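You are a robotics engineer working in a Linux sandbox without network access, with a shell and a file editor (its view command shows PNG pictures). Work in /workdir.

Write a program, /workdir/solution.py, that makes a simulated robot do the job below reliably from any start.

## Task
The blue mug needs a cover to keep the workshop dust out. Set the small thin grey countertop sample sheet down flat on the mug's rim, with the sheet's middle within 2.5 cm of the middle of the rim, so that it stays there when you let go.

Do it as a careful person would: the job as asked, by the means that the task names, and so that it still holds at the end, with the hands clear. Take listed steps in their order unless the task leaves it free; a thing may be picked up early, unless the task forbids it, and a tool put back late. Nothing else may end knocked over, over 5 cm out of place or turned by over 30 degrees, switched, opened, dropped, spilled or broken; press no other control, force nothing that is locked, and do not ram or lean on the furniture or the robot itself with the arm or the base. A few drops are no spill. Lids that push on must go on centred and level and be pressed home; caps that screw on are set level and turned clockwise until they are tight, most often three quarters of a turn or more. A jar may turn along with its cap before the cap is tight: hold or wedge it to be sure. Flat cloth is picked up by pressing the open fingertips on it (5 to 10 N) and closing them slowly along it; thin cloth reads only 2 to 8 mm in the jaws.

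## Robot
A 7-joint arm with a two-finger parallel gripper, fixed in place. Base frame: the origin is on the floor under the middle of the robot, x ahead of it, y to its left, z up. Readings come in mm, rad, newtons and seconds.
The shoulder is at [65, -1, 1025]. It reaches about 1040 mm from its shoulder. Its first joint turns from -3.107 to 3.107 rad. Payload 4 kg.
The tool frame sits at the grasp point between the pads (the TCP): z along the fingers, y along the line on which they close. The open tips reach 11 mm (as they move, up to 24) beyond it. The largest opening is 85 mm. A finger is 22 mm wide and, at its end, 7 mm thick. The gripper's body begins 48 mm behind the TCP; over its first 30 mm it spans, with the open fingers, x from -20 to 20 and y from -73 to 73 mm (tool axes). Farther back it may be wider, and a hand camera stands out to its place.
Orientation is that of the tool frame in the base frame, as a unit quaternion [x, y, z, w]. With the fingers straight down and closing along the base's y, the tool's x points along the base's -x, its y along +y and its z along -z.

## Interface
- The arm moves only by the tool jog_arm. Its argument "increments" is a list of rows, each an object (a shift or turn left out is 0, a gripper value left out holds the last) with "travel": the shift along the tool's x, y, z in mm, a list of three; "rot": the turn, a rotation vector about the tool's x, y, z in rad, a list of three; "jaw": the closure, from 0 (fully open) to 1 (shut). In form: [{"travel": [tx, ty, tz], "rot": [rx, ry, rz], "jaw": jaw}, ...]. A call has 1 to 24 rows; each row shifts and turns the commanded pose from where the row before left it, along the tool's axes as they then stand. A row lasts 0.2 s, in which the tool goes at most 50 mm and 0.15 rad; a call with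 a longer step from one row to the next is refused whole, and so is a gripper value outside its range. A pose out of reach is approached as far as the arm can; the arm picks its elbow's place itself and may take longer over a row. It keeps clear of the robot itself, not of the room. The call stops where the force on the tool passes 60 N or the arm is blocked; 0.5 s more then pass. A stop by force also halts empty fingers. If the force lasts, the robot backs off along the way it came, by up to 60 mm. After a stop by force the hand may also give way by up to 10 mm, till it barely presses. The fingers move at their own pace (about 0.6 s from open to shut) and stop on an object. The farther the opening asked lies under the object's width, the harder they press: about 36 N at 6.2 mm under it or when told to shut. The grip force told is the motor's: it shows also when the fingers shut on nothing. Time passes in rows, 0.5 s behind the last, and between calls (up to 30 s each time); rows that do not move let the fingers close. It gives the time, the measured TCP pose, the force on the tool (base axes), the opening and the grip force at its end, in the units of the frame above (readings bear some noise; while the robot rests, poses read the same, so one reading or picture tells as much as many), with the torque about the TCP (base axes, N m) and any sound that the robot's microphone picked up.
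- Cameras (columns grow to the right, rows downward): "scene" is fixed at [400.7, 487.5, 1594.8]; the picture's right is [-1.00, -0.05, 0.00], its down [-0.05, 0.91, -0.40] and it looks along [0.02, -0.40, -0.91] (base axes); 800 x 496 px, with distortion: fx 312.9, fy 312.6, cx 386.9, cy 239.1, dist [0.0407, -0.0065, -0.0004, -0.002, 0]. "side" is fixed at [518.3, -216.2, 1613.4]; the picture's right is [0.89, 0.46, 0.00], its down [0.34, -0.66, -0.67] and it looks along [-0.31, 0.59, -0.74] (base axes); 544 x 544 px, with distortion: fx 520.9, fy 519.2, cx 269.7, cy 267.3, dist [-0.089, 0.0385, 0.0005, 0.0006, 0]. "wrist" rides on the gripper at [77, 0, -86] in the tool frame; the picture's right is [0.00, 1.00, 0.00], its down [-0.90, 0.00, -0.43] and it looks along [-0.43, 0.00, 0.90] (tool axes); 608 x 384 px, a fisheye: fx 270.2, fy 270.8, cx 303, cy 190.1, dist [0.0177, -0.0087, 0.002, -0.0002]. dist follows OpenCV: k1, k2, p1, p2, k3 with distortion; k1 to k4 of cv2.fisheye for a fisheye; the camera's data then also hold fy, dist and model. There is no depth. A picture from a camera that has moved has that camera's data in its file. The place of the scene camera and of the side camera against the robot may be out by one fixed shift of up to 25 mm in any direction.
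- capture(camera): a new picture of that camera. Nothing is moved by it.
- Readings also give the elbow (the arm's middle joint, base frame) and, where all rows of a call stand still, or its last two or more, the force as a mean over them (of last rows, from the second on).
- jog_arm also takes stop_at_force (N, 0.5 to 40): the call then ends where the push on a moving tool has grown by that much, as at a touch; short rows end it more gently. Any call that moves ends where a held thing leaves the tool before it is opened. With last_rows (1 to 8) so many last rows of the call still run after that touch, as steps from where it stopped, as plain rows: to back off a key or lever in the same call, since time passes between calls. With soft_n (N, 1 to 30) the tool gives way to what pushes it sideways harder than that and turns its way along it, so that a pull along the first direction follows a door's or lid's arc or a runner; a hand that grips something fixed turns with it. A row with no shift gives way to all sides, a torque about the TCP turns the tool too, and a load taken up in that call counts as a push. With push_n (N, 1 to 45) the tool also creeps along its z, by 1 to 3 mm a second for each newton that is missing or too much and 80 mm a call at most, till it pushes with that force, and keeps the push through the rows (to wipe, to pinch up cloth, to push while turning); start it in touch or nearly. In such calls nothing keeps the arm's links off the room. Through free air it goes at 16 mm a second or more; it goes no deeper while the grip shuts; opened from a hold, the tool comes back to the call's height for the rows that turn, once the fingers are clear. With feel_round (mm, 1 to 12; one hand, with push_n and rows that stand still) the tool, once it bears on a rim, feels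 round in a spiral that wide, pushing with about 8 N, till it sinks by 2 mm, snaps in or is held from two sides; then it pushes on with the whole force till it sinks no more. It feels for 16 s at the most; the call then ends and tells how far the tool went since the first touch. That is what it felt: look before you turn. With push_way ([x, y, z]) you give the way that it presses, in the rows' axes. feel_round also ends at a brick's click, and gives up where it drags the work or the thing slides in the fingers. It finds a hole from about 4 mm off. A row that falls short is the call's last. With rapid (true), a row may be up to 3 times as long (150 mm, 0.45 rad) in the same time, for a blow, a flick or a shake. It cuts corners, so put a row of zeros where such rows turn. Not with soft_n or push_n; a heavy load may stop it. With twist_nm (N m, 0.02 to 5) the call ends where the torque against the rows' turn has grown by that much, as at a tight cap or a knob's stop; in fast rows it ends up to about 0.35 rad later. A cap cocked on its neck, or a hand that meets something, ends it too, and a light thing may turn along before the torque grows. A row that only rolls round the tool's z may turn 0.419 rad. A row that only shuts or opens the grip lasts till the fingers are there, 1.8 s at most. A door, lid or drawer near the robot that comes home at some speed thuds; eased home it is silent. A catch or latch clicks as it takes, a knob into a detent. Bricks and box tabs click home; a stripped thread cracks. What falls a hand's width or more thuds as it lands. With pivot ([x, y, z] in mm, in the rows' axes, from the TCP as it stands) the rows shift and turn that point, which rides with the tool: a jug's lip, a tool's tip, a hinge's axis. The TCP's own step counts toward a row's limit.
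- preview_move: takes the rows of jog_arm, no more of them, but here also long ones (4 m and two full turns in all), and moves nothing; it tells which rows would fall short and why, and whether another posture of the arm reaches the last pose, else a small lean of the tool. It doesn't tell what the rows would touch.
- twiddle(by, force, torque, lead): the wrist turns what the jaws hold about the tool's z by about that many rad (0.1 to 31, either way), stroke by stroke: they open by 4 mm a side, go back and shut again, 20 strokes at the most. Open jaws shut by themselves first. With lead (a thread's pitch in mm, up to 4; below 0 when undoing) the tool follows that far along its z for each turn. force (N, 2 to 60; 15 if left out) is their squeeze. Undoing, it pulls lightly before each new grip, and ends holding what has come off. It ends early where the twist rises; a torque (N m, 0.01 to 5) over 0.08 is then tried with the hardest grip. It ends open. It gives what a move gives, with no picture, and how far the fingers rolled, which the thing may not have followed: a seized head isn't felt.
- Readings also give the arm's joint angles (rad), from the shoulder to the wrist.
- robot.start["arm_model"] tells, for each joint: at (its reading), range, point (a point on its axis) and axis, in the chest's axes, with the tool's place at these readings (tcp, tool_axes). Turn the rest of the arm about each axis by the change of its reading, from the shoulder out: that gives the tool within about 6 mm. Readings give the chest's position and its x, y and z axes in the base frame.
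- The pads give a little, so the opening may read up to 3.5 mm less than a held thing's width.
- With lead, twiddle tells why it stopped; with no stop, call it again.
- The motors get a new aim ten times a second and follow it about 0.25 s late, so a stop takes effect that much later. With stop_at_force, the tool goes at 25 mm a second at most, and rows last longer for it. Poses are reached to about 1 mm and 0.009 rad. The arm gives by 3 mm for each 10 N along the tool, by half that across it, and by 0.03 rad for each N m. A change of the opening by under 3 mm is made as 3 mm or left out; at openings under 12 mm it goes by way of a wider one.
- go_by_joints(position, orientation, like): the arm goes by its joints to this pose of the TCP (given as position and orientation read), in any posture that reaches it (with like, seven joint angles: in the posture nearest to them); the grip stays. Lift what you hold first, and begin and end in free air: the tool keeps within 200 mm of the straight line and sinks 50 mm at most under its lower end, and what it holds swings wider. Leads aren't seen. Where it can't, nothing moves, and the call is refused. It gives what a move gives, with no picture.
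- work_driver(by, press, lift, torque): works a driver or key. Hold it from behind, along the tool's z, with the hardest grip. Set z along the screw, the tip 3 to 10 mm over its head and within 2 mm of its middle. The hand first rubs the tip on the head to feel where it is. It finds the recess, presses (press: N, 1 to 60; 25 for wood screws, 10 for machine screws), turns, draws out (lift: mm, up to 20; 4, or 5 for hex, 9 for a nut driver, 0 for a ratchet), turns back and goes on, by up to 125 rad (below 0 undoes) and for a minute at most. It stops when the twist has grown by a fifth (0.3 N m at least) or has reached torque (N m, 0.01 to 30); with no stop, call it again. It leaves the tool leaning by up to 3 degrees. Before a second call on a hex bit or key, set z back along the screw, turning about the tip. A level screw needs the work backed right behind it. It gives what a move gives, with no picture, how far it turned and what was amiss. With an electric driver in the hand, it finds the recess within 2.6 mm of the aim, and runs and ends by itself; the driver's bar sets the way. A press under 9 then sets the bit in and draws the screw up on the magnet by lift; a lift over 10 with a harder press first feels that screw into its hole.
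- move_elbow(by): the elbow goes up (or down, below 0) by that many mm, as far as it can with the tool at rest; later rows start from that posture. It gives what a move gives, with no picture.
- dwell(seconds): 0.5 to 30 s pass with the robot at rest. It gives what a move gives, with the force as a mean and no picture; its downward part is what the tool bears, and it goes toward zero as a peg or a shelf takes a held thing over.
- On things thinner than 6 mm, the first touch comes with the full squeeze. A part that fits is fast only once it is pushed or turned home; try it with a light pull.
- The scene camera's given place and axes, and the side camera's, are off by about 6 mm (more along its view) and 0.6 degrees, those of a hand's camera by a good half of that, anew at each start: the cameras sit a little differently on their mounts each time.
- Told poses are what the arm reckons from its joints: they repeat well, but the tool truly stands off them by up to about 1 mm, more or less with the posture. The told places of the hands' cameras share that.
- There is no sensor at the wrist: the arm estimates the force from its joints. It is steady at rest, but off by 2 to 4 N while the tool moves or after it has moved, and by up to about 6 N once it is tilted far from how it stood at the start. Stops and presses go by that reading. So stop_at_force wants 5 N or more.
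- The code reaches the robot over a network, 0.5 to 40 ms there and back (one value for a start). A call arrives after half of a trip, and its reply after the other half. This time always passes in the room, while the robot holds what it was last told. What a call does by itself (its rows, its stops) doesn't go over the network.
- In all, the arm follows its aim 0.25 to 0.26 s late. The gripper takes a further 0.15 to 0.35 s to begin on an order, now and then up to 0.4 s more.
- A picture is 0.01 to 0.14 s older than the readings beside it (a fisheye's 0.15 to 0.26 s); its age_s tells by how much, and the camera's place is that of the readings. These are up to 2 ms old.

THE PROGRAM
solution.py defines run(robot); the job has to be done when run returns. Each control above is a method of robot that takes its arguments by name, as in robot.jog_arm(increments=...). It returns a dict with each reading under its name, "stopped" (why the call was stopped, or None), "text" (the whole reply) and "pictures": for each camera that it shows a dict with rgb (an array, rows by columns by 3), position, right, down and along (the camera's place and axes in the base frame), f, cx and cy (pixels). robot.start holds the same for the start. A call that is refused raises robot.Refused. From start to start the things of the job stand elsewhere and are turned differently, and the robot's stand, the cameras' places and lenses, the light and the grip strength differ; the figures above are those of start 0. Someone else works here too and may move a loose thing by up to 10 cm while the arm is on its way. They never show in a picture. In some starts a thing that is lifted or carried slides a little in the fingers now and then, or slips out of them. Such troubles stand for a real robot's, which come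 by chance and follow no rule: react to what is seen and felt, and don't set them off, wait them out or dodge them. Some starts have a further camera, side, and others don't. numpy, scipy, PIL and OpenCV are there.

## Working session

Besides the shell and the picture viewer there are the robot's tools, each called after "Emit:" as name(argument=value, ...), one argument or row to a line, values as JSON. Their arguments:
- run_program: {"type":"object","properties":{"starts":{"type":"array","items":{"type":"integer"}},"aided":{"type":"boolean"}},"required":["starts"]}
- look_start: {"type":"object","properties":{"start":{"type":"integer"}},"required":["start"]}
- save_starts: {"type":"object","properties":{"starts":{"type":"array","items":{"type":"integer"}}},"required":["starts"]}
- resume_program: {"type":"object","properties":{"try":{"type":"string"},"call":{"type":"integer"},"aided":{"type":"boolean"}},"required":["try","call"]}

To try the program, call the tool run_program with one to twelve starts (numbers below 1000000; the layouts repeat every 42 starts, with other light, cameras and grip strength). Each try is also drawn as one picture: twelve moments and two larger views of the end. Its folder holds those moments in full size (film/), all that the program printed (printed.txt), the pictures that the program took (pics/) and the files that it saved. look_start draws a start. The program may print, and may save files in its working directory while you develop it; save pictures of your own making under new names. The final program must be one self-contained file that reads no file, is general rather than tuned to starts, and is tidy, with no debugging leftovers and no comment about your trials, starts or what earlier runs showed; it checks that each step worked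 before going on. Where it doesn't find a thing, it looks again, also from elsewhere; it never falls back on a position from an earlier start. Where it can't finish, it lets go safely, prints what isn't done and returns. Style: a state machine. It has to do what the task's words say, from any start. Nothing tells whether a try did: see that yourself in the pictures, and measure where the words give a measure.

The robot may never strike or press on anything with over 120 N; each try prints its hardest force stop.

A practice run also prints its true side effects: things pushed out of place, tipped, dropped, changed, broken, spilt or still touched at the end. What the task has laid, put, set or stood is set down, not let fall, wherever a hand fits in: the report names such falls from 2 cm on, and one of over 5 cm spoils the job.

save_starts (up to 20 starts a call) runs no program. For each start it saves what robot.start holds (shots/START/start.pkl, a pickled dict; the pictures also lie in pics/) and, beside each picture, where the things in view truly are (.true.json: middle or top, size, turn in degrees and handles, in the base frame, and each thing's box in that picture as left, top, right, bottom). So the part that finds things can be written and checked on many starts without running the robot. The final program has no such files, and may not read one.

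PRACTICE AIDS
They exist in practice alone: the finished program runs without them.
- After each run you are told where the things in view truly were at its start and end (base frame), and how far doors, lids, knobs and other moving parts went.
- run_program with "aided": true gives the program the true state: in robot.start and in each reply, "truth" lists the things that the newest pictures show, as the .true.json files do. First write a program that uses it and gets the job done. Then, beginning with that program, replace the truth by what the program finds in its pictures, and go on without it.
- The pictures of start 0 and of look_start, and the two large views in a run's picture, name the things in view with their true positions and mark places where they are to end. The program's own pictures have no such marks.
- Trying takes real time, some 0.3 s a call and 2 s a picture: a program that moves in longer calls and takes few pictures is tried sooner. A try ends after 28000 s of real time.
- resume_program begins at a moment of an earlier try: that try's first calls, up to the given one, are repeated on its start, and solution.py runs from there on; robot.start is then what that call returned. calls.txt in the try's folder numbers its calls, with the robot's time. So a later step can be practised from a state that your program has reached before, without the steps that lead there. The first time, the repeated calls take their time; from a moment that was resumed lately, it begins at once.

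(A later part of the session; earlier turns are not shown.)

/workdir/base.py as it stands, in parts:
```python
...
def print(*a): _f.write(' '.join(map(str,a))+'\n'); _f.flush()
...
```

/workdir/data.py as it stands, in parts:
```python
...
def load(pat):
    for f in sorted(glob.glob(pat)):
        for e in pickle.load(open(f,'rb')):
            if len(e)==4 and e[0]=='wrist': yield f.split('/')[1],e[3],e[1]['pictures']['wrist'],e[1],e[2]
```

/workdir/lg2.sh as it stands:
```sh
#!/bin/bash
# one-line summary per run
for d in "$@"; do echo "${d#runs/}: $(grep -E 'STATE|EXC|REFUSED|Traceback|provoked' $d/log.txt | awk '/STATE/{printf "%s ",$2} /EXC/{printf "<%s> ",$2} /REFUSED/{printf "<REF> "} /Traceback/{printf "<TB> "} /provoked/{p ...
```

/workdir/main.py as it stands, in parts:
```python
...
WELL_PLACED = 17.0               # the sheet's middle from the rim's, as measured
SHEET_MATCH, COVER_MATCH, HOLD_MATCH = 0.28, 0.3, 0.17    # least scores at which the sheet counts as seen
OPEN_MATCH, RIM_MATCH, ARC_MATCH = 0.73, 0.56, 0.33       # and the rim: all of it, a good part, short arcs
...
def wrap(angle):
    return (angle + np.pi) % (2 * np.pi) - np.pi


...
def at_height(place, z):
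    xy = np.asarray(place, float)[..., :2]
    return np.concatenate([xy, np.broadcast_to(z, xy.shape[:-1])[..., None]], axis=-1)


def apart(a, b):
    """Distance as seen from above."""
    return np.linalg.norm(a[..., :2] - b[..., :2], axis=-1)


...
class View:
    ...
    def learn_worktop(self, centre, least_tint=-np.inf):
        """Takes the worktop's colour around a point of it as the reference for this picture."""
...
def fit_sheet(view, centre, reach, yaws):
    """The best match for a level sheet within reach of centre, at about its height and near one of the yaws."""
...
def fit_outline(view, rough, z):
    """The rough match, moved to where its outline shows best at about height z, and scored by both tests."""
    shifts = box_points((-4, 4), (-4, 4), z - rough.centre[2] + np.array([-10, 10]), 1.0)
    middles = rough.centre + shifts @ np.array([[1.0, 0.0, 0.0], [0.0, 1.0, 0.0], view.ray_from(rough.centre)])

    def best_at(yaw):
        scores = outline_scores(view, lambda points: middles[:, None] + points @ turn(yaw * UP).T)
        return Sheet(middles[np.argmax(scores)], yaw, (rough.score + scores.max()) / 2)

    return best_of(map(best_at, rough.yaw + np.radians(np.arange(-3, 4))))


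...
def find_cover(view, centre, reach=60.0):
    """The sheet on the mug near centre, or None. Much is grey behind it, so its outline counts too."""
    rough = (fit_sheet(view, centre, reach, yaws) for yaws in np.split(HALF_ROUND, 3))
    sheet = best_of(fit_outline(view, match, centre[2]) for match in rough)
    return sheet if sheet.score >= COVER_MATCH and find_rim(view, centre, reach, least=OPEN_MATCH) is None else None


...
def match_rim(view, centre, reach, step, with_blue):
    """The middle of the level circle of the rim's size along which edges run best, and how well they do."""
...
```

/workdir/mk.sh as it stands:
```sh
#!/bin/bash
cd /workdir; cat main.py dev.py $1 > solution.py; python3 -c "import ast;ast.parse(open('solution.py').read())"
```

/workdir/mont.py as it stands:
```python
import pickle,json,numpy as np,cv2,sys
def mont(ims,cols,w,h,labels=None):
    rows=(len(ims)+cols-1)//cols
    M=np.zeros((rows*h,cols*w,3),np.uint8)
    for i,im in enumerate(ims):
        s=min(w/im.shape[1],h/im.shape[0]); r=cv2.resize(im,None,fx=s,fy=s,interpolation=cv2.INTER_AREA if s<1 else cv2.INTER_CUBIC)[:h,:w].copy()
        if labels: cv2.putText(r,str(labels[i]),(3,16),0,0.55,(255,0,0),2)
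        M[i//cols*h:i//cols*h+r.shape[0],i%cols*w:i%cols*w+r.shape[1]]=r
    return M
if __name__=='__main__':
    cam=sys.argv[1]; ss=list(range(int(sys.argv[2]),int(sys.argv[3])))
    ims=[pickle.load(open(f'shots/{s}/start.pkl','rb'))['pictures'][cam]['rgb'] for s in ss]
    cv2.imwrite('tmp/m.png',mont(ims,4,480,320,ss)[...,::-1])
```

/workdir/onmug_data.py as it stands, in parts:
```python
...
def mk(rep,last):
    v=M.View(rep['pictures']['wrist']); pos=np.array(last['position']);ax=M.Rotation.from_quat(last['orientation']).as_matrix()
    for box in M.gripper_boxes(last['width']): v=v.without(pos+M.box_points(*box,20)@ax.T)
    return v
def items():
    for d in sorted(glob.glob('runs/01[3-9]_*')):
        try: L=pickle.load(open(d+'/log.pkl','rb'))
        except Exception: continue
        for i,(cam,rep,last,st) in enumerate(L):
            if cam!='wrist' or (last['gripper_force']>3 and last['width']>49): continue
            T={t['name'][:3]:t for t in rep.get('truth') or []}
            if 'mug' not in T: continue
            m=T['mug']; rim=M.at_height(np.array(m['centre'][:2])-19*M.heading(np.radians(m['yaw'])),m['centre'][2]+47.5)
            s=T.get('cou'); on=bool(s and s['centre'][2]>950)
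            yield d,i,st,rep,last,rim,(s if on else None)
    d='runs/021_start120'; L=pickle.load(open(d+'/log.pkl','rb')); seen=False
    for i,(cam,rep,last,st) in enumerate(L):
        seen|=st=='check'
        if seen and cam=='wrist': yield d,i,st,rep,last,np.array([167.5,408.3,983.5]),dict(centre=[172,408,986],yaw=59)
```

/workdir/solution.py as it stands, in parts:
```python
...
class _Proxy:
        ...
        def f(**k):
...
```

```bash
cd /workdir; sed -i "s#for d in sorted(glob.glob('runs/01\[3-9\]_\*')):#for d in sorted(glob.glob('runs/01[3-9]_*')+glob.glob('runs/02[4-6]_*')):#" onmug_data.py; cat > cov_ds.py <<'E'
import pickle,numpy as np
import main as M
from onmug_data import *
out=[]
for d,i,st,rep,last,rim,s in items():
    if s is None and st not in('find_mug','find_sheet'): continue
    if s is not None and (abs(s.get('tilt',0))>5 and abs(s.get('tilt',0))<175): continue
    cam=np.array(rep['pictures']['wrist']['position'])
    if M.apart(cam,rim)>300 or cam[2]<rim[2]+90: continue
    r={'pictures':{'wrist':rep['pictures']['wrist']}}
    out.append((d[5:],i,st,r,last,rim,s))
print(len(out),sum(o[-1] is not None for o in out))
pos=[o for o in out if o[-1] is not None]; neg=[o for o in out if o[-1] is None][::4]
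pickle.dump(pos+neg,open('tmp/cov.pkl','wb')); print(len(pos),len(neg))
E
python3 cov_ds.py; cat > cov_ev.py <<'E'
import sys,pickle,numpy as np,time,importlib
from multiprocessing import Pool
import cv2; cv2.setNumThreads(1)
M=importlib.import_module(sys.argv[1]); import onmug_data; onmug_data.M=M
D=pickle.load(open('tmp/cov.pkl','rb')); M.COVER_MATCH=-9; M.OPEN_MATCH=9
def one(k):
    d,i,st,rep,last,rim,s=D[k]
    v=onmug_data.mk(rep,last); v.learn_worktop(M.at_height(v.origin,rim[2]-95))
    t=time.process_time(); x=M.find_cover(v,rim+2*M.UP+np.random.default_rng(k).uniform(-4,4,3),60); t=time.process_time()-t
    _,op=M.match_rim(v,M.match_rim(v,rim+5*M.UP,60,1.5,True)[0],5,.6,True)
    e=float(M.apart(x.centre,np.array(s['centre'],float))) if s else np.nan
    ye=abs(np.degrees(M.wrap(2*(x.yaw-np.radians(s['yaw'])))/2)) if s else np.nan
    return d,i,st,s is not None,round(float(M.apart(v.origin,rim))),round(float(x.score),2),round(e,1),round(float(ye)) if s else 0,round(float(op),2),round(t,2)
with Pool(2) as p: R=p.map(one,range(len(D)))
P=[r for r in R if r[3]]; N=[r for r in R if not r[3]]
print('time',np.mean([r[-1] for r in R]))
print('pos worst'); [print(r) for r in sorted(P,key=lambda r:r[5])[:14]]
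print('pos wrong'); [print(r) for r in P if r[6]>12 or r[7]>8]
print('neg top',[(r[5],r[8]) for r in sorted(N,key=lambda r:-r[5])[:12]])
E
OMP_NUM_THREADS=1 python3 cov_ev.py main
```

```text
907 304
304 151
time 1.1467692307692308
pos worst
('021_start120', 21, 'find_sheet', True, 272, 0.0, 607.9, 67, 0.0, 1.0)
('025_start14', 30, 'find_sheet', True, 201, 0.01, 87.2, 83, 0.0, 1.16)
('025_start64', 26, 'find_sheet', True, 223, 0.01, 35.6, 0, 0.0, 1.01)
('025_start6', 32, 'find_sheet', True, 161, 0.08, 46.0, 49, 0.12, 1.52)
('025_start6', 34, 'find_sheet', True, 147, 0.1, 47.8, 56, 0.11, 1.18)
('021_start120', 22, 'find_sheet', True, 253, 0.14, 34.1, 90, 0.0, 0.97)
('025_start14', 28, 'find_sheet', True, 140, 0.17, 52.9, 28, 0.1, 1.25)
('021_start120', 24, 'find_sheet', True, 220, 0.19, 1.3, 1, 0.04, 0.99)
('024_start78', 45, 'grip', True, 46, 0.2, 51.9, 66, 0.42, 1.1)
('024_start78', 73, 'grip', True, 46, 0.2, 45.7, 73, 0.43, 1.28)
('025_start64', 24, 'find_sheet', True, 122, 0.2, 13.2, 32, 0.14, 1.07)
('026_start20', 42, 'find_sheet', True, 23, 0.2, 5.8, 8, 0.62, 1.05)
('024_start78', 66, 'grip', True, 46, 0.21, 45.2, 71, 0.43, 1.15)
('026_start20', 34, 'find_sheet', True, 23, 0.21, 6.4, 8, 0.62, 1.0)
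pos wrong
('024_start78', 24, 'grip', True, 47, 0.26, 13.9, 4, 0.41, 1.2)
('024_start78', 31, 'grip', True, 46, 0.26, 14.6, 4, 0.42, 1.21)
('024_start78', 38, 'grip', True, 45, 0.27, 15.8, 4, 0.43, 1.09)
('024_start78', 45, 'grip', True, 46, 0.2, 51.9, 66, 0.42, 1.1)
('024_start78', 52, 'grip', True, 46, 0.22, 51.7, 68, 0.42, 1.03)
('024_start78', 59, 'grip', True, 46, 0.22, 45.9, 64, 0.42, 1.08)
('024_start78', 66, 'grip', True, 46, 0.21, 45.2, 71, 0.43, 1.15)
('024_start78', 73, 'grip', True, 46, 0.2, 45.7, 73, 0.43, 1.28)
('025_start14', 28, 'find_sheet', True, 140, 0.17, 52.9, 28, 0.1, 1.25)
('025_start14', 30, 'find_sheet', True, 201, 0.01, 87.2, 83, 0.0, 1.16)
('025_start6', 32, 'find_sheet', True, 161, 0.08, 46.0, 49, 0.12, 1.52)
('025_start6', 34, 'find_sheet', True, 147, 0.1, 47.8, 56, 0.11, 1.18)
('025_start64', 24, 'find_sheet', True, 122, 0.2, 13.2, 32, 0.14, 1.07)
('025_start64', 26, 'find_sheet', True, 223, 0.01, 35.6, 0, 0.0, 1.01)
('026_start20', 19, 'check', True, 17, 0.24, 4.0, 9, 0.59, 1.05)
('026_start20', 22, 'find_mug', True, 15, 0.24, 2.5, 9, 0.59, 1.17)
('026_start20', 29, 'find_mug', True, 17, 0.23, 2.4, 11, 0.6, 1.05)
('026_start20', 30, 'check', True, 17, 0.22, 1.6, 12, 0.6, 1.02)
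('026_start20', 33, 'find_mug', True, 17, 0.23, 2.6, 11, 0.6, 1.06)
('026_start20', 40, 'find_mug', True, 14, 0.24, 2.7, 9, 0.6, 1.08)
('026_start20', 48, 'find_mug', True, 16, 0.24, 2.5, 10, 0.59, 1.13)
('026_start20', 52, 'find_mug', True, 16, 0.24, 2.3, 9, 0.59, 1.1)
('026_start20', 61, 'find_sheet', True, 22, 0.21, 5.1, 11, 0.63, 1.0)
('026_start20', 64, 'approach', True, 31, 0.27, 33.6, 88, 0.58, 1.0)
('026_start20', 75, 'find_mug', True, 16, 0.24, 2.9, 9, 0.59, 1.07)
('026_start20', 79, 'find_mug', True, 17, 0.24, 2.0, 10, 0.6, 0.92)
('026_start20', 87, 'check', True, 16, 0.24, 2.6, 10, 0.6, 1.1)
('026_start20', 90, 'find_mug', True, 16, 0.23, 2.8, 9, 0.6, 1.12)
('021_start120', 21, 'find_sheet', True, 272, 0.0, 607.9, 67, 0.0, 1.0)
('021_start120', 22, 'find_sheet', True, 253, 0.14, 34.1, 90, 0.0, 0.97)
neg top [(0.3, 0.82), (0.27, 0.09), (0.25, 0.12), (0.25, 0.08), (0.25, 0.09), (0.24, 0.72), (0.24, 0.78), (0.22, 0.82), (0.22, 0.09), (0.21, 0.79), (0.21, 0.8), (0.21, 0.26)]
```

```bash
cd /workdir; sed 's/rough.yaw + np.radians(np.arange(-3, 4))/rough.yaw + np.radians(np.arange(-12, 12.1, 1.5))/' main.py > alt1.py; OMP_NUM_THREADS=1 timeout 570 python3 cov_ev.py alt1 | grep -v "'grip'"
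```

```text
time 1.7117582417582418
pos worst
('021_start120', 21, 'find_sheet', True, 272, 0.0, 607.9, 76, 0.0, 1.77)
('025_start14', 30, 'find_sheet', True, 201, 0.01, 82.0, 88, 0.0, 1.8)
('025_start64', 26, 'find_sheet', True, 223, 0.01, 35.6, 9, 0.0, 1.7)
('025_start6', 32, 'find_sheet', True, 161, 0.09, 33.3, 36, 0.12, 1.72)
('025_start6', 34, 'find_sheet', True, 147, 0.1, 47.7, 57, 0.11, 1.63)
('021_start120', 22, 'find_sheet', True, 253, 0.15, 15.1, 88, 0.0, 1.64)
('025_start14', 28, 'find_sheet', True, 140, 0.17, 52.9, 28, 0.1, 1.64)
('021_start120', 24, 'find_sheet', True, 220, 0.19, 1.6, 0, 0.04, 1.75)
('025_start64', 24, 'find_sheet', True, 122, 0.21, 13.2, 33, 0.14, 1.73)
pos wrong
('025_start14', 28, 'find_sheet', True, 140, 0.17, 52.9, 28, 0.1, 1.64)
('025_start14', 30, 'find_sheet', True, 201, 0.01, 82.0, 88, 0.0, 1.8)
('025_start6', 32, 'find_sheet', True, 161, 0.09, 33.3, 36, 0.12, 1.72)
('025_start6', 34, 'find_sheet', True, 147, 0.1, 47.7, 57, 0.11, 1.63)
('025_start64', 24, 'find_sheet', True, 122, 0.21, 13.2, 33, 0.14, 1.73)
('025_start64', 26, 'find_sheet', True, 223, 0.01, 35.6, 9, 0.0, 1.7)
('025_start64', 29, 'find_sheet', True, 240, 0.31, 17.8, 1, 0.36, 1.69)
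('021_start120', 21, 'find_sheet', True, 272, 0.0, 607.9, 76, 0.0, 1.77)
('021_start120', 22, 'find_sheet', True, 253, 0.15, 15.1, 88, 0.0, 1.64)
neg top [(0.31, 0.82), (0.28, 0.09), (0.25, 0.78), (0.25, 0.79), (0.25, 0.12), (0.25, 0.09), (0.24, 0.79), (0.24, 0.72), (0.24, 0.09), (0.24, 0.78), (0.24, 0.08), (0.22, 0.82)]
```

```bash
cd /workdir; sed -i "s/^print('pos worst').*/print('near, low',[(r[0],r[1],r[5],r[6],r[7]) for r in sorted(P,key=lambda r:r[5]) if r[4]<100 and r[2]!='grip'][:25])/; s/^print('pos wrong').*/print('pos wrong',[r for r in P if (r[6]>12 or r[7]>8) and r[5]>.27])/" cov_ev.py; OMP_NUM_THREADS=1 timeout 570 python3 cov_ev.py alt1
```

```text
time 1.6492527472527474
near, low [('026_start20', 30, 0.23, 1.6, 7), ('026_start20', 42, 0.27, 6.9, 0), ('026_start20', 91, 0.27, 6.5, 1), ('026_start20', 102, 0.27, 5.5, 1), ('026_start20', 34, 0.28, 6.7, 0), ('026_start20', 61, 0.28, 5.2, 0), ('026_start20', 69, 0.28, 5.7, 1), ('026_start20', 80, 0.28, 5.9, 0), ('026_start20', 53, 0.29, 4.9, 1), ('024_start78', 34, 0.3, 6.2, 0), ('026_start20', 25, 0.3, 6.5, 1), ('026_start20', 43, 0.3, 5.3, 1), ('024_start78', 27, 0.31, 6.5, 1), ('024_start78', 48, 0.31, 5.4, 0), ('024_start78', 62, 0.31, 5.0, 1), ('024_start78', 28, 0.32, 5.6, 1), ('024_start78', 41, 0.32, 4.8, 0), ('024_start78', 42, 0.32, 5.1, 0), ('024_start78', 55, 0.32, 4.6, 1), ('024_start78', 56, 0.32, 5.1, 0), ('024_start78', 63, 0.32, 3.9, 0), ('024_start78', 69, 0.32, 4.9, 0), ('024_start78', 70, 0.32, 4.8, 1), ('026_start20', 24, 0.32, 5.3, 1), ('026_start20', 63, 0.32, 4.8, 1)]
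pos wrong [('025_start64', 29, 'find_sheet', True, 240, 0.31, 17.8, 1, 0.36, 1.61)]
neg top [(0.31, 0.82), (0.28, 0.09), (0.25, 0.78), (0.25, 0.79), (0.25, 0.12), (0.25, 0.09), (0.24, 0.79), (0.24, 0.72), (0.24, 0.09), (0.24, 0.78), (0.24, 0.08), (0.22, 0.82)]
```

```bash
cd /workdir; cat > cov_ev2.py <<'E'
import sys,pickle,numpy as np,time,importlib
from multiprocessing import Pool
import cv2; cv2.setNumThreads(1)
M=importlib.import_module(sys.argv[1]); import onmug_data; onmug_data.M=M
D=pickle.load(open('tmp/cov.pkl','rb'))
def one(k):
    d,i,st,rep,last,rim,s=D[k]
    v=onmug_data.mk(rep,last); v.learn_worktop(M.at_height(v.origin,rim[2]-95))
    c=rim+2*M.UP+np.random.default_rng(k).uniform(-4,4,3); C=[]
    for yaws in np.split(M.HALF_ROUND,3):
        r=M.fit_sheet(v,c,60,yaws); x=M.fit_outline(v,r,c[2])
        e=float(M.apart(x.centre,np.array(s['centre'],float))) if s else 99
        ye=abs(np.degrees(M.wrap(2*(x.yaw-np.radians(s['yaw'])))/2)) if s else 99
        C.append((r.score,2*x.score-r.score,e,ye))
    _,op=M.match_rim(v,M.match_rim(v,rim+5*M.UP,60,1.5,True)[0],5,.6,True)
    return d,i,st,s is not None,float(M.apart(v.origin,rim)),float(op),np.array(C)
with Pool(2) as p: R=p.map(one,range(len(D)))
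pickle.dump(R,open('tmp/cov2.pkl','wb'))
E
OMP_NUM_THREADS=1 timeout 570 python3 cov_ev2.py alt1; cat > cov_ev3.py <<'E'
import pickle,numpy as np
R=pickle.load(open('tmp/cov2.pkl','rb'))
for w in (0.5,0.6,0.7,0.8,1.0):
    good=[];bad=[]
    for d,i,st,on,dist,op,C in R:
        if st=='grip': continue
        sc=(1-w)*C[:,0]+w*C[:,1]; k=np.argmax(sc)
        if on and C[k,2]<12 and C[k,3]<8:
            if dist<100: good.append(sc[k])
        elif op<.73: bad.append(sc[k])
    print(w,len(good),'good low',np.round(np.sort(good)[[0,2,5,10,20,40]],2),'bad top',np.round(np.sort(bad)[::-1][:6],2))
E
python3 cov_ev3.py
```

```text
0.5 262 good low [0.23 0.27 0.28 0.3  0.32 0.36] bad top [0.31 0.28 0.25 0.25 0.24 0.24]
0.6 262 good low [0.25 0.29 0.3  0.32 0.35 0.38] bad top [0.31 0.31 0.28 0.28 0.27 0.26]
0.7 262 good low [0.26 0.32 0.32 0.34 0.36 0.4 ] bad top [0.34 0.31 0.3  0.3  0.29 0.28]
0.8 262 good low [0.27 0.34 0.35 0.36 0.38 0.42] bad top [0.37 0.33 0.32 0.32 0.31 0.29]
1.0 261 good low [0.29 0.37 0.38 0.39 0.4  0.43] bad top [0.44 0.39 0.37 0.37 0.35 0.34]
```

```bash
cd /workdir; cp alt1.py main.py; sed -i 's/(rough.score + scores.max()) \/ 2)/0.3 * rough.score + 0.7 * scores.max())/; s/SHEET_MATCH, COVER_MATCH, HOLD_MATCH = 0.28, 0.3, 0.17    #/SHEET_MATCH, COVER_MATCH, HOLD_MATCH = 0.28, 0.32, 0.17   #/' main.py; diff main_v3.py main.py; ./mk.sh hookF.py; cat hookF.py
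```

```text
29c29
< SHEET_MATCH, COVER_MATCH, HOLD_MATCH = 0.28, 0.3, 0.17    # least scores at which the sheet counts as seen
---
> SHEET_MATCH, COVER_MATCH, HOLD_MATCH = 0.28, 0.32, 0.17   # least scores at which the sheet counts as seen
361c361
<         return Sheet(middles[np.argmax(scores)], yaw, (rough.score + scores.max()) / 2)
---
>         return Sheet(middles[np.argmax(scores)], yaw, 0.3 * rough.score + 0.7 * scores.max())
363c363
<     return best_of(map(best_at, rough.yaw + np.radians(np.arange(-3, 4))))
---
>     return best_of(map(best_at, rough.yaw + np.radians(np.arange(-12, 12.1, 1.5))))
430a431,437
> def floor_share(view, place, unseen=0.0):
>     """How much of the ring in which a sheet dropped at this place might end lies beyond the worktop's edge."""
>     ring = place + at_height(np.multiply.outer([75, 90, 105], heading(ALL_ROUND)), 0.0)
>     colourless, bright, _, usable = view.classes(ring)
>     return np.mean(np.where(usable > 0, colourless * (1 - bright), unseen))
> 
> 
602a610
>     LEAVE_EDGE = auto()
626c634
<         self.pickup = None       # the sheet as it last lay on the worktop when it was taken
---
>         self.pickup = None       # the sheet as it would lie at the place from which it is raised
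774a783,797
>     def lifting_place(self):
>         """Where to raise the pinched sheet: well in from the worktop's edge, if the way there is clear."""
>         view, grip, pickup = self.sheet_overview.without(self.mug.body_points(), 3), self.grip_plan, self.pickup
>         if floor_share(view, pickup.centre) < 0.02:
>             return pickup
> 
>         def is_clear(place):
>             path = np.linspace(*(self.lying_middle(end.centre, False) for end in (pickup, place)), 7)
>             gaps = [self.hand_clearance(*grip.pose(middle), SHEET_WIDTH) for middle in path]
>             return min(gaps) > min(gaps[0] - 1, 40) and self.can_pinch(place, grip, 7.0)
> 
>         near = itertools.takewhile(lambda place: apart(place.centre, pickup.centre) < 160, self.bare_places(pickup))
>         return min([pickup, *filter(is_clear, near)],
>                    key=lambda place: floor_share(view, place.centre, 0.05) + apart(place.centre, pickup.centre) / 4000)
> 
919c942,949
<         return State.SET_DOWN if on_mug else State.CARRY
---
>         return State.SET_DOWN if on_mug else State.LEAVE_EDGE
> 
>     def leave_edge(self):
>         """Takes the sheet in from the worktop's edge while it is still low, so that a slip cannot lose it."""
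>         place = self.lifting_place()
>         shift, self.sheet, self.pickup = place.centre - self.pickup.centre, place, place
>         self.arm.move(self.arm.position + shift, self.arm.axes, 12.0, stop_at_force=GUARD_FORCE)
>         return State.CARRY
def _hook(job, px):
    rng = np.random.default_rng(int(abs(px.start['position'][0] * 1000 + px.start['position'][1] * 10)))
    done = []
    orig = Job.set_down
    def sd(self):
        if done: return orig(self)
        done.append(1)
        off = at_height(rng.uniform(20, 27) * heading(rng.uniform(0, 6.28)), 0.0)
        _p('   provoked a b c off', _r(off))
        true = self.mug
        self.mug = replace(true, rim=true.rim + off)
        def fake():
            self.look_past_sheet(); return self.mug.rim
        self.rim_under_sheet = fake
        try: return orig(self)
        finally:
            del self.rim_under_sheet; self.mug = true
    Job.set_down = sd
```

Emit:
run_program(
  starts=[20,68,78,22,64,6,14,35],
  aided=true,
)

```text
start 20: the program ran to its end; ended at 191 s after 128 calls; force stops 0; side effects: none; picture: runs/028_start20/film.png
truly, at the start (base frame, mm): countertop sample middle [602.0, 77.0, 891.0], turned -45.0 degrees; mug middle [228.0, 495.0, 936.0], turned 172.0 degrees
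truly, at the end (base frame, mm): countertop sample middle [245.0, 494.0, 986.0], turned 51.0 degrees; mug middle [228.0, 495.0, 936.0], turned 173.0 degrees; cut list middle [573.0, 612.0, 889.0], its own corners [[449.0, 624.0, 889.0], [652.0, 516.0, 889.0], [697.0, 600.0, 889.0], [494.0, 708.0, 889.0]], 100% lying open

start 68: the program ran to its end; ended at 109 s after 80 calls; force stops 0; side effects: none; picture: runs/028_start68/film.png
truly, at the start (base frame, mm): countertop sample middle [363.0, 234.0, 891.0], turned -45.0 degrees; mug middle [395.0, 464.0, 936.0], turned -82.0 degrees
truly, at the end (base frame, mm): countertop sample middle [393.0, 481.0, 986.0], turned 12.0 degrees; mug middle [396.0, 462.0, 936.0], turned -80.0 degrees; cut list middle [537.0, 577.0, 889.0], its own corners [[413.0, 589.0, 889.0], [616.0, 481.0, 889.0], [661.0, 565.0, 889.0], [458.0, 673.0, 889.0]], 100% lying open

start 78: the program ran to its end; ended at 98 s after 73 calls; force stops 0; side effects: none; picture: runs/028_start78/film.png
truly, at the start (base frame, mm): countertop sample middle [377.0, 310.0, 891.0], turned -45.0 degrees; mug middle [186.0, 404.0, 936.0], turned -13.0 degrees
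truly, at the end (base frame, mm): countertop sample middle [168.0, 409.0, 986.0], turned 65.0 degrees; mug middle [186.0, 404.0, 936.0], turned -14.0 degrees; cut list middle [431.0, 613.0, 889.0], its own corners [[307.0, 625.0, 889.0], [510.0, 517.0, 889.0], [555.0, 601.0, 889.0], [352.0, 708.0, 889.0]], 100% lying open

start 22: the program ran to its end; ended at 102 s after 73 calls; force stops 0; side effects: none; picture: runs/028_start22/film.png
truly, at the start (base frame, mm): countertop sample middle [612.0, 55.0, 891.0], turned -45.0 degrees; mug middle [508.0, 126.0, 936.0], turned 119.0 degrees
truly, at the end (base frame, mm): countertop sample middle [518.0, 113.0, 986.0], turned 61.0 degrees; mug middle [508.0, 126.0, 936.0], turned 119.0 degrees
truly, parts that move: island near top drawer slides from 0 (shut) to 420 (open) mm: 0 at the start, 0 to 0 on the way, 0 at the end

start 64: the program ran to its end; ended at 108 s after 77 calls; force stops 0; side effects: none; picture: runs/028_start64/film.png
truly, at the start (base frame, mm): countertop sample middle [612.0, 55.0, 891.0], turned -45.0 degrees; mug middle [508.0, 126.0, 936.0], turned 119.0 degrees
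truly, at the end (base frame, mm): countertop sample middle [516.0, 110.0, 986.0], turned -66.0 degrees; mug middle [508.0, 126.0, 936.0], turned 118.0 degrees
truly, parts that move: island near top drawer slides from 0 (shut) to 420 (open) mm: 0 at the start, 0 to 0 on the way, 0 at the end

start 6: the program ran to its end; ended at 191 s after 132 calls; force stops 0; side effects: none; picture: runs/028_start6/film.png
truly, at the start (base frame, mm): countertop sample middle [620.0, 371.0, 891.0], turned -45.0 degrees; mug middle [527.0, 316.0, 936.0], turned 49.0 degrees; cut list middle [466.0, 648.0, 889.0], its own corners [[343.0, 660.0, 889.0], [546.0, 552.0, 889.0], [590.0, 636.0, 889.0], [387.0, 744.0, 889.0]], 100% lying open
truly, at the end (base frame, mm): countertop sample middle [513.0, 303.0, 986.0], turned 78.0 degrees; mug middle [527.0, 316.0, 936.0], turned 49.0 degrees; cut list middle [466.0, 648.0, 889.0], its own corners [[343.0, 660.0, 889.0], [546.0, 552.0, 889.0], [590.0, 636.0, 889.0], [387.0, 744.0, 889.0]], 100% lying open
truly, parts that move: island near middle drawer slides from 0 (shut) to 420 (open) mm: 0 at the start, 0 to 0 on the way, 0 at the end

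start 14: the program ran to its end; ended at 191 s after 129 calls; force stops 0; side effects: none; picture: runs/028_start14/film.png
truly, at the start (base frame, mm): countertop sample middle [459.0, 398.0, 891.0], turned -45.0 degrees; mug middle [446.0, 299.0, 936.0], turned 139.0 degrees
truly, at the end (base frame, mm): countertop sample middle [461.0, 288.0, 986.0], turned -168.0 degrees; mug middle [446.0, 299.0, 936.0], turned 138.0 degrees; cut list middle [502.0, 613.0, 889.0], its own corners [[378.0, 625.0, 889.0], [581.0, 517.0, 889.0], [626.0, 601.0, 889.0], [423.0, 708.0, 889.0]], 100% lying open

start 35: the program ran to its end; ended at 186 s after 124 calls; force stops 0; side effects: none; picture: runs/028_start35/film.png
truly, at the start (base frame, mm): countertop sample middle [373.0, 224.0, 891.0], turned -45.0 degrees; mug middle [264.0, 552.0, 936.0], turned 157.0 degrees
truly, at the end (base frame, mm): countertop sample middle [282.0, 546.0, 986.0], turned 34.0 degrees; mug middle [264.0, 552.0, 936.0], turned 156.0 degrees; cut list middle [537.0, 577.0, 889.0], its own corners [[413.0, 589.0, 889.0], [616.0, 481.0, 889.0], [661.0, 565.0, 889.0], [458.0, 673.0, 889.0]], 100% lying open
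```

```bash
cd /workdir; ./lg2.sh runs/028_*
```

```text
028_start14: F A drag R F A A G <Slipped> R F A G E C <Poff> S K A G S K  | 0m FINAL [0.9, 1.7, 986.0] tilt 0 
028_start20: F A G <Slipped> R F A G E C <Slipped> R F A G E C <Poff> S K A G S K  | 0m FINAL [-1.9, 1.3, 986.0] tilt 0 
028_start22: F A G E C <Poff> S K A G S K  | 0m FINAL [0.8, 3.6, 986.0] tilt 0 
028_start35: F A G E C <Slipped> R F A G E C <Slipped> R F A G E C <Poff> S K A G S K  | 0m FINAL [0.6, 1.7, 986.0] tilt 0 
028_start6: F A drag R F A G E C <Slipped> R F A G E C <Poff> S K A G S K  | 0m FINAL [-1.5, 1.3, 986.0] tilt 0 
028_start64: F A G E C <Poff> S K A G S K  | 0m FINAL [-0.9, 0.8, 986.0] tilt 0 
028_start68: F A G E C <Poff> S K A G S K  | 0m FINAL [0.3, 0.3, 986.0] tilt 0 
028_start78: F A G E C <Poff> S K A G S K  | 0m FINAL [0.4, 0.4, 986.0] tilt 0 
```

```bash
cd /workdir; cp main.py solution.py; python3 -m pyflakes solution.py 2>&1 | head; awk 'length>120' solution.py; grep -n -i -E 'truth|open\(|pickle|debug|TODO|print\(' solution.py; md5sum solution.py
```

```text
python3.13: No module named pyflakes
654:            print(f"The sheet lies on the mug, {apart(self.sheet.centre, self.mug.rim):.0f} mm from the rim's middle.")
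657:            print(f"Not done: the sheet is not set on the middle of the mug's rim, because {self.problem}.")
08f7956482887182bdbd1acdcd5b40ed  solution.py
```

Emit:
run_program(
  starts=[5040,5041,5042,5043,5044,5045,5046,5047,5048,5049,5050,5051],
)

```text
start 5040: the program ran to its end; ended at 66 s after 48 calls; force stops 0; side effects: none; picture: runs/029_start5040/film.png
truly, at the start (base frame, mm): countertop sample middle [486.0, 111.0, 891.0], turned -45.0 degrees; mug middle [256.0, 522.0, 936.0], turned 129.0 degrees
truly, at the end (base frame, mm): countertop sample middle [268.0, 507.0, 986.0], turned 35.0 degrees; mug middle [256.0, 522.0, 936.0], turned 129.0 degrees; cut list middle [537.0, 577.0, 889.0], its own corners [[413.0, 589.0, 889.0], [616.0, 481.0, 889.0], [661.0, 565.0, 889.0], [458.0, 673.0, 889.0]], 100% lying open
The sheet lies on the mug, 1 mm from the rim's middle.

start 5041: the program ran to its end; ended at 64 s after 47 calls; force stops 0; side effects: none; picture: runs/029_start5041/film.png
truly, at the start (base frame, mm): countertop sample middle [551.0, 237.0, 891.0], turned -45.0 degrees; mug middle [377.0, 306.0, 936.0], turned -74.0 degrees; cut list middle [502.0, 542.0, 889.0], its own corners [[378.0, 554.0, 889.0], [581.0, 446.0, 889.0], [626.0, 530.0, 889.0], [423.0, 638.0, 889.0]], 100% lying open
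truly, at the end (base frame, mm): countertop sample middle [376.0, 323.0, 986.0], turned 63.0 degrees; mug middle [377.0, 306.0, 936.0], turned -74.0 degrees; cut list middle [502.0, 542.0, 889.0], its own corners [[378.0, 554.0, 889.0], [581.0, 446.0, 889.0], [626.0, 530.0, 889.0], [423.0, 638.0, 889.0]], 100% lying open
The sheet lies on the mug, 4 mm from the rim's middle.

start 5042: the program ran to its end; ended at 112 s after 75 calls; force stops 0; side effects: none; picture: runs/029_start5042/film.png
truly, at the start (base frame, mm): countertop sample middle [192.0, 372.0, 891.0], turned -45.0 degrees; mug middle [286.0, 427.0, 936.0], turned 95.0 degrees
truly, at the end (base frame, mm): countertop sample middle [288.0, 411.0, 986.0], turned 58.0 degrees; mug middle [286.0, 427.0, 936.0], turned 95.0 degrees; cut list middle [466.0, 577.0, 889.0], its own corners [[343.0, 589.0, 889.0], [546.0, 481.0, 889.0], [590.0, 565.0, 889.0], [387.0, 673.0, 889.0]], 100% lying open
The sheet lies on the mug, 1 mm from the rim's middle.

start 5043: the program ran to its end; ended at 100 s after 69 calls; force stops 0; side effects: none; picture: runs/029_start5043/film.png
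truly, at the start (base frame, mm): countertop sample middle [470.0, 393.0, 891.0], turned -45.0 degrees; mug middle [282.0, 635.0, 936.0], turned 46.0 degrees
truly, at the end (base frame, mm): countertop sample middle [274.0, 620.0, 986.0], turned -151.0 degrees; mug middle [282.0, 635.0, 936.0], turned 46.0 degrees; cut list middle [502.0, 613.0, 889.0], its own corners [[378.0, 625.0, 889.0], [581.0, 517.0, 889.0], [626.0, 601.0, 889.0], [423.0, 708.0, 889.0]], 100% lying open
The sheet lies on the mug, 4 mm from the rim's middle.

start 5044: the program ran to its end; ended at 314 s after 204 calls; force stops 0; side effects: none; picture: runs/029_start5044/film.png
truly, at the start (base frame, mm): countertop sample middle [368.0, 217.0, 891.0], turned -45.0 degrees; mug middle [342.0, 374.0, 936.0], turned 92.0 degrees
truly, at the end (base frame, mm): countertop sample middle [345.0, 356.0, 986.0], turned -137.0 degrees; mug middle [342.0, 374.0, 936.0], turned 92.0 degrees; cut list middle [502.0, 542.0, 889.0], its own corners [[378.0, 554.0, 889.0], [581.0, 446.0, 889.0], [626.0, 530.0, 889.0], [423.0, 638.0, 889.0]], 100% lying open; island near top drawer middle [614.0, 376.0, 738.0], slid to 0.0 (shut 0.0, open 420.0)
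truly, parts that move: island near top drawer slides from 0 (shut) to 420 (open) mm: 0 at the start, 0 to 0 on the way, 0 at the end; island near middle drawer slides from 0 (shut) to 420 (open) mm: 0 at the start, 0 to 0 on the way, 0 at the end
The sheet lies on the mug, 2 mm from the rim's middle.

start 5045: the program ran to its end; ended at 151 s after 102 calls; force stops 0; side effects: none; picture: runs/029_start5045/film.png
truly, at the start (base frame, mm): countertop sample middle [356.0, 274.0, 891.0], turned -45.0 degrees; mug middle [264.0, 481.0, 936.0], turned -22.0 degrees
truly, at the end (base frame, mm): countertop sample middle [248.0, 488.0, 986.0], turned 44.0 degrees; mug middle [264.0, 481.0, 936.0], turned -22.0 degrees; cut list middle [537.0, 577.0, 889.0], its own corners [[413.0, 589.0, 889.0], [616.0, 481.0, 889.0], [661.0, 565.0, 889.0], [458.0, 673.0, 889.0]], 100% lying open
The sheet lies on the mug, 2 mm from the rim's middle.

start 5046: the program ran to its end; ended at 242 s after 155 calls; force stops 0; side effects: none; picture: runs/029_start5046/film.png
truly, at the start (base frame, mm): countertop sample middle [620.0, 371.0, 891.0], turned -45.0 degrees; mug middle [527.0, 316.0, 936.0], turned 49.0 degrees
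truly, at the end (base frame, mm): countertop sample middle [518.0, 305.0, 986.0], turned -17.0 degrees; mug middle [527.0, 316.0, 936.0], turned 49.0 degrees; cut list middle [466.0, 648.0, 889.0], its own corners [[343.0, 660.0, 889.0], [546.0, 552.0, 889.0], [590.0, 636.0, 889.0], [387.0, 744.0, 889.0]], 100% lying open
The sheet lies on the mug, 3 mm from the rim's middle.

start 5047: the program ran to its end; ended at 67 s after 49 calls; force stops 0; side effects: none; picture: runs/029_start5047/film.png
truly, at the start (base frame, mm): countertop sample middle [752.0, 153.0, 891.0], turned -45.0 degrees; mug middle [327.0, 447.0, 936.0], turned 123.0 degrees
truly, at the end (base frame, mm): countertop sample middle [337.0, 432.0, 986.0], turned 60.0 degrees; mug middle [327.0, 447.0, 936.0], turned 123.0 degrees; cut list middle [573.0, 613.0, 889.0], its own corners [[449.0, 625.0, 889.0], [652.0, 517.0, 889.0], [696.0, 601.0, 889.0], [493.0, 708.0, 889.0]], 100% lying open
The sheet lies on the mug, 1 mm from the rim's middle.

start 5048: the program ran to its end; ended at 149 s after 98 calls; force stops 0; side effects: none; picture: runs/029_start5048/film.png
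truly, at the start (base frame, mm): countertop sample middle [508.0, 214.0, 891.0], turned -45.0 degrees; mug middle [402.0, 386.0, 936.0], turned -25.0 degrees
truly, at the end (base frame, mm): countertop sample middle [364.0, 313.0, 986.0], turned -83.0 degrees; mug middle [380.0, 305.0, 936.0], turned -24.0 degrees; cut list middle [502.0, 613.0, 889.0], its own corners [[378.0, 625.0, 889.0], [581.0, 517.0, 889.0], [626.0, 601.0, 889.0], [423.0, 708.0, 889.0]], 100% lying open
The sheet lies on the mug, 1 mm from the rim's middle.

start 5049: the program ran to its end; ended at 112 s after 77 calls; force stops 0; side effects: none; picture: runs/029_start5049/film.png
truly, at the start (base frame, mm): countertop sample middle [562.0, 79.0, 891.0], turned -45.0 degrees; mug middle [394.0, 329.0, 936.0], turned 50.0 degrees
truly, at the end (base frame, mm): countertop sample middle [384.0, 314.0, 986.0], turned 42.0 degrees; mug middle [394.0, 329.0, 936.0], turned 50.0 degrees; cut list middle [466.0, 577.0, 889.0], its own corners [[343.0, 589.0, 889.0], [546.0, 481.0, 889.0], [590.0, 565.0, 889.0], [387.0, 673.0, 889.0]], 100% lying open
The sheet lies on the mug, 1 mm from the rim's middle.

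start 5050: the program ran to its end; ended at 62 s after 48 calls; force stops 0; side effects: none; picture: runs/029_start5050/film.png
truly, at the start (base frame, mm): countertop sample middle [539.0, 399.0, 891.0], turned -45.0 degrees; mug middle [489.0, 272.0, 936.0], turned 111.0 degrees
truly, at the end (base frame, mm): countertop sample middle [496.0, 257.0, 986.0], turned -17.0 degrees; mug middle [489.0, 272.0, 936.0], turned 111.0 degrees; cut list middle [537.0, 648.0, 889.0], its own corners [[414.0, 660.0, 889.0], [617.0, 552.0, 889.0], [661.0, 636.0, 889.0], [458.0, 744.0, 889.0]], 100% lying open
The sheet lies on the mug, 2 mm from the rim's middle.

start 5051: the program ran to its end; ended at 61 s after 46 calls; force stops 0; side effects: none; picture: runs/029_start5051/film.png
truly, at the start (base frame, mm): countertop sample middle [481.0, 335.0, 891.0], turned -45.0 degrees; mug middle [383.0, 519.0, 936.0], turned 51.0 degrees
truly, at the end (base frame, mm): countertop sample middle [373.0, 504.0, 986.0], turned 32.0 degrees; mug middle [383.0, 519.0, 936.0], turned 51.0 degrees; cut list middle [573.0, 613.0, 889.0], its own corners [[449.0, 625.0, 889.0], [652.0, 517.0, 889.0], [696.0, 601.0, 889.0], [493.0, 708.0, 889.0]], 100% lying open
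The sheet lies on the mug, 2 mm from the rim's middle.
```

View /workdir/runs/029_start5044/film.png

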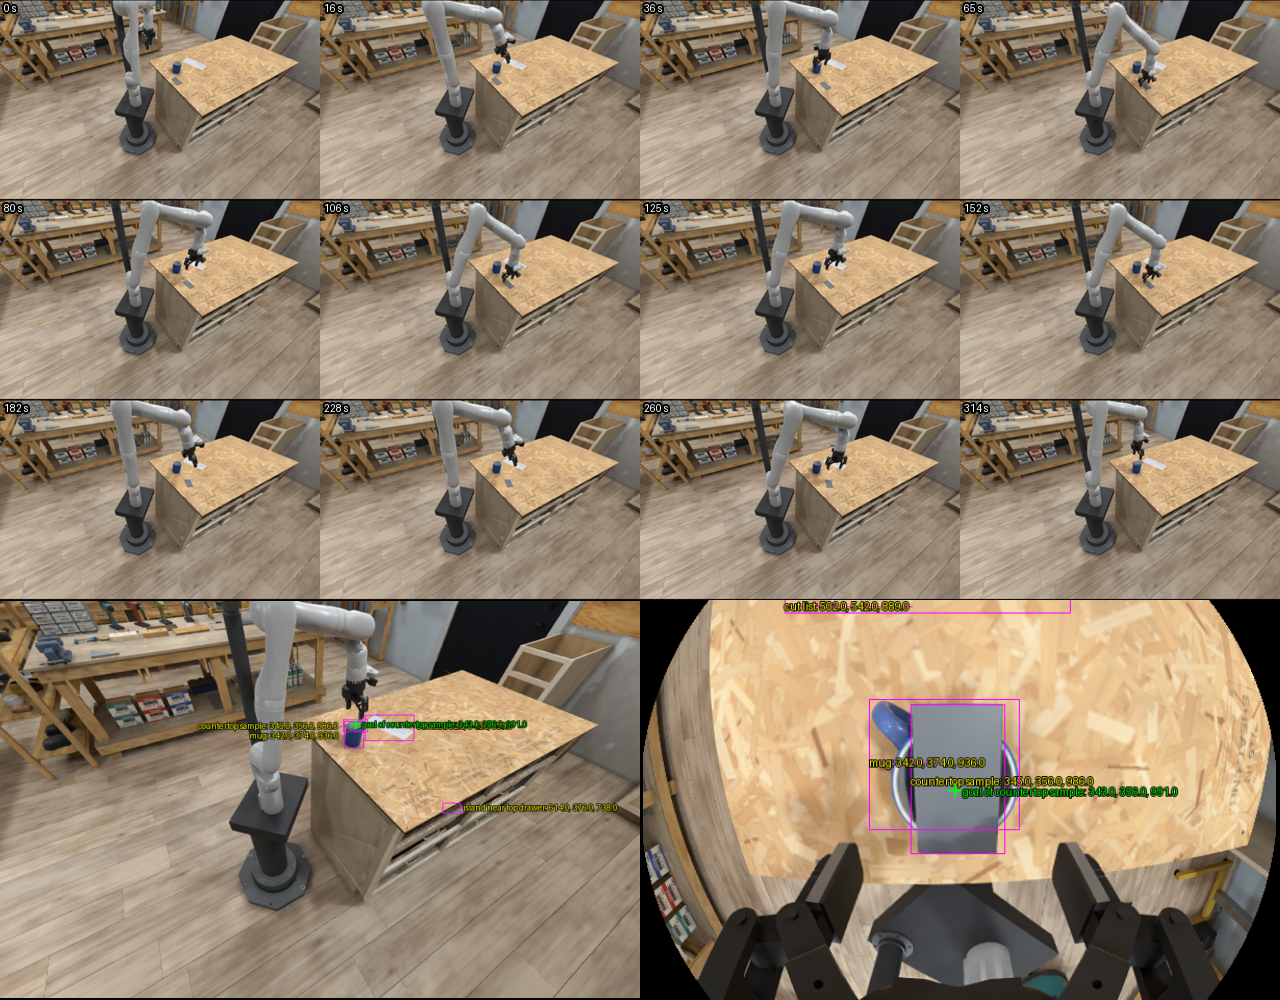

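```bash
cd /workdir; ./mk.sh; echo dev build
```

```text
dev build
```

Emit:
run_program(
  starts=[5044,5046],
  aided=true,
)

```text
start 5044: the program ran to its end; ended at 155 s after 105 calls; force stops 0; side effects: none; picture: runs/030_start5044/film.png
truly, at the start (base frame, mm): countertop sample middle [368.0, 217.0, 891.0], turned -45.0 degrees; mug middle [342.0, 374.0, 936.0], turned 92.0 degrees
truly, at the end (base frame, mm): countertop sample middle [345.0, 354.0, 986.0], turned 37.0 degrees; mug middle [342.0, 374.0, 936.0], turned 92.0 degrees; cut list middle [502.0, 542.0, 889.0], its own corners [[378.0, 554.0, 889.0], [581.0, 446.0, 889.0], [626.0, 530.0, 889.0], [423.0, 638.0, 889.0]], 100% lying open; island near top drawer middle [614.0, 376.0, 738.0], slid to 0.0 (shut 0.0, open 420.0)
truly, parts that move: island near top drawer slides from 0 (shut) to 420 (open) mm: 0 at the start, 0 to 0 on the way, 0 at the end

start 5046: the program ran to its end; ended at 104 s after 70 calls; force stops 0; side effects: none; picture: runs/030_start5046/film.png
truly, at the start (base frame, mm): countertop sample middle [620.0, 371.0, 891.0], turned -45.0 degrees; mug middle [527.0, 316.0, 936.0], turned 49.0 degrees
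truly, at the end (base frame, mm): countertop sample middle [516.0, 303.0, 986.0], turned 87.0 degrees; mug middle [527.0, 316.0, 936.0], turned 49.0 degrees; cut list middle [466.0, 648.0, 889.0], its own corners [[343.0, 660.0, 889.0], [546.0, 552.0, 889.0], [590.0, 636.0, 889.0], [387.0, 744.0, 889.0]], 100% lying open
```

```bash
cd /workdir; cp main.py solution.py; ./lg2.sh runs/030_*; python3 - <<'E'
import glob,json,cv2,os,numpy as np
from mont import mont
for d in ('runs/029_start5044','runs/029_start5046'):
    fs=sorted(glob.glob(d+'/pics/*wrist.png')); print(d,len(fs))
    print([(os.path.basename(f)[:3],[round(x) for x in json.load(open(f[:-3]+'json'))['position']]) for f in fs])
fs=sorted(glob.glob('runs/029_start5044/pics/*wrist.png'))[:48]
cv2.imwrite('tmp/m.png',mont([cv2.imread(f)[...,::-1] for f in fs],8,228,144,[os.path.basename(f)[:3] for f in fs])[...,::-1])
E
```

```text
030_start5044: F A G E <Slipped> R F A G E C <Slipped> R F A G E C S K  | 0m FINAL [2.3, -1.0, 986.0] tilt 0 
030_start5046: F A drag R F A G E C S K  | 0m FINAL [1.5, 1.3, 986.0] tilt 0 
runs/029_start5044 47
[('000', [1, 368, 1183]), ('006', [295, 398, 1208]), ('009', [419, 294, 1206]), ('013', [357, 346, 1219]), ('017', [430, 245, 1220]), ('022', [332, 261, 1150]), ('027', [325, 259, 1025]), ('035', [353, 367, 1217]), ('039', [467, 175, 1217]), ('044', [492, 143, 1149]), ('049', [494, 139, 1024]), ('054', [494, 139, 989]), ('058', [494, 139, 996]), ('071', [354, 367, 1214]), ('075', [484, 213, 1214]), ('080', [515, 165, 1146]), ('085', [516, 161, 1020]), ('089', [516, 161, 988]), ('093', [516, 160, 996]), ('104', [356, 365, 1215]), ('108', [487, 214, 1214]), ('113', [517, 165, 1144]), ('117', [519, 159, 1020]), ('122', [519, 161, 989]), ('126', [519, 161, 996]), ('136', [356,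 366, 1214]), ('140', [488, 214, 1214]), ('144', [455, 275, 1145]), ('149', [450, 276, 1020]), ('153', [452, 274, 989]), ('157', [452, 274, 996]), ('166', [355, 366, 1214]), ('169', [487, 229, 1214]), ('174', [456, 274, 1145]), ('179', [451, 276, 1021]), ('183', [453, 274, 989]), ('187', [452, 274, 996]), ('197', [356, 365, 1214]), ('200', [489, 224, 1215]), ('205', [468, 272, 1145]), ('209', [464, 273, 1021]), ('213', [464, 273, 989]), ('216', [463, 274, 996]), ('221', [460, 318, 1106]), ('224', [381, 387, 1118]), ('229', [380, 388, 1102]), ('235', [380, 388, 1154])]
runs/029_start5046 33
[('000', [374, -93, 1214]), ('006', [433, 367, 1238]), ('009', [526, 237, 1239]), ('013', [479, 302, 1217]), ('017', [629, 382, 1218]), ('019', [629, 382, 1218]), ('039', [525, 313, 1217]), ('044', [588, 449, 1217]), ('049', [604, 402, 1147]), ('054', [619, 408, 1025]), ('060', [614, 390, 1159]), ('064', [628, 399, 1038]), ('069', [627, 400, 1002]), ('073', [626, 402, 1009]), ('085', [531, 311, 1213]), ('090', [584, 454, 1214]), ('095', [601, 409, 1164]), ('100', [614, 411, 1044]), ('105', [612, 409, 1012]), ('108', [611, 411, 1019]), ('118', [530, 312, 1213]), ('122', [585, 454, 1213]), ('124', [585, 454, 1213]), ('142', [524, 312, 1213]), ('145', [569, 478, 1214]), ('150', [591, 421, 1144]), ('156', [607, 430, 1021]), ('159', [607, 430, 988]), ('163', [606, 430, 995]), ('169', [597, 381, 1106]), ('172', [571, 289, 1107]), ('177', [573, 288, 1090]), ('183', [573, 288, 1144])]
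```

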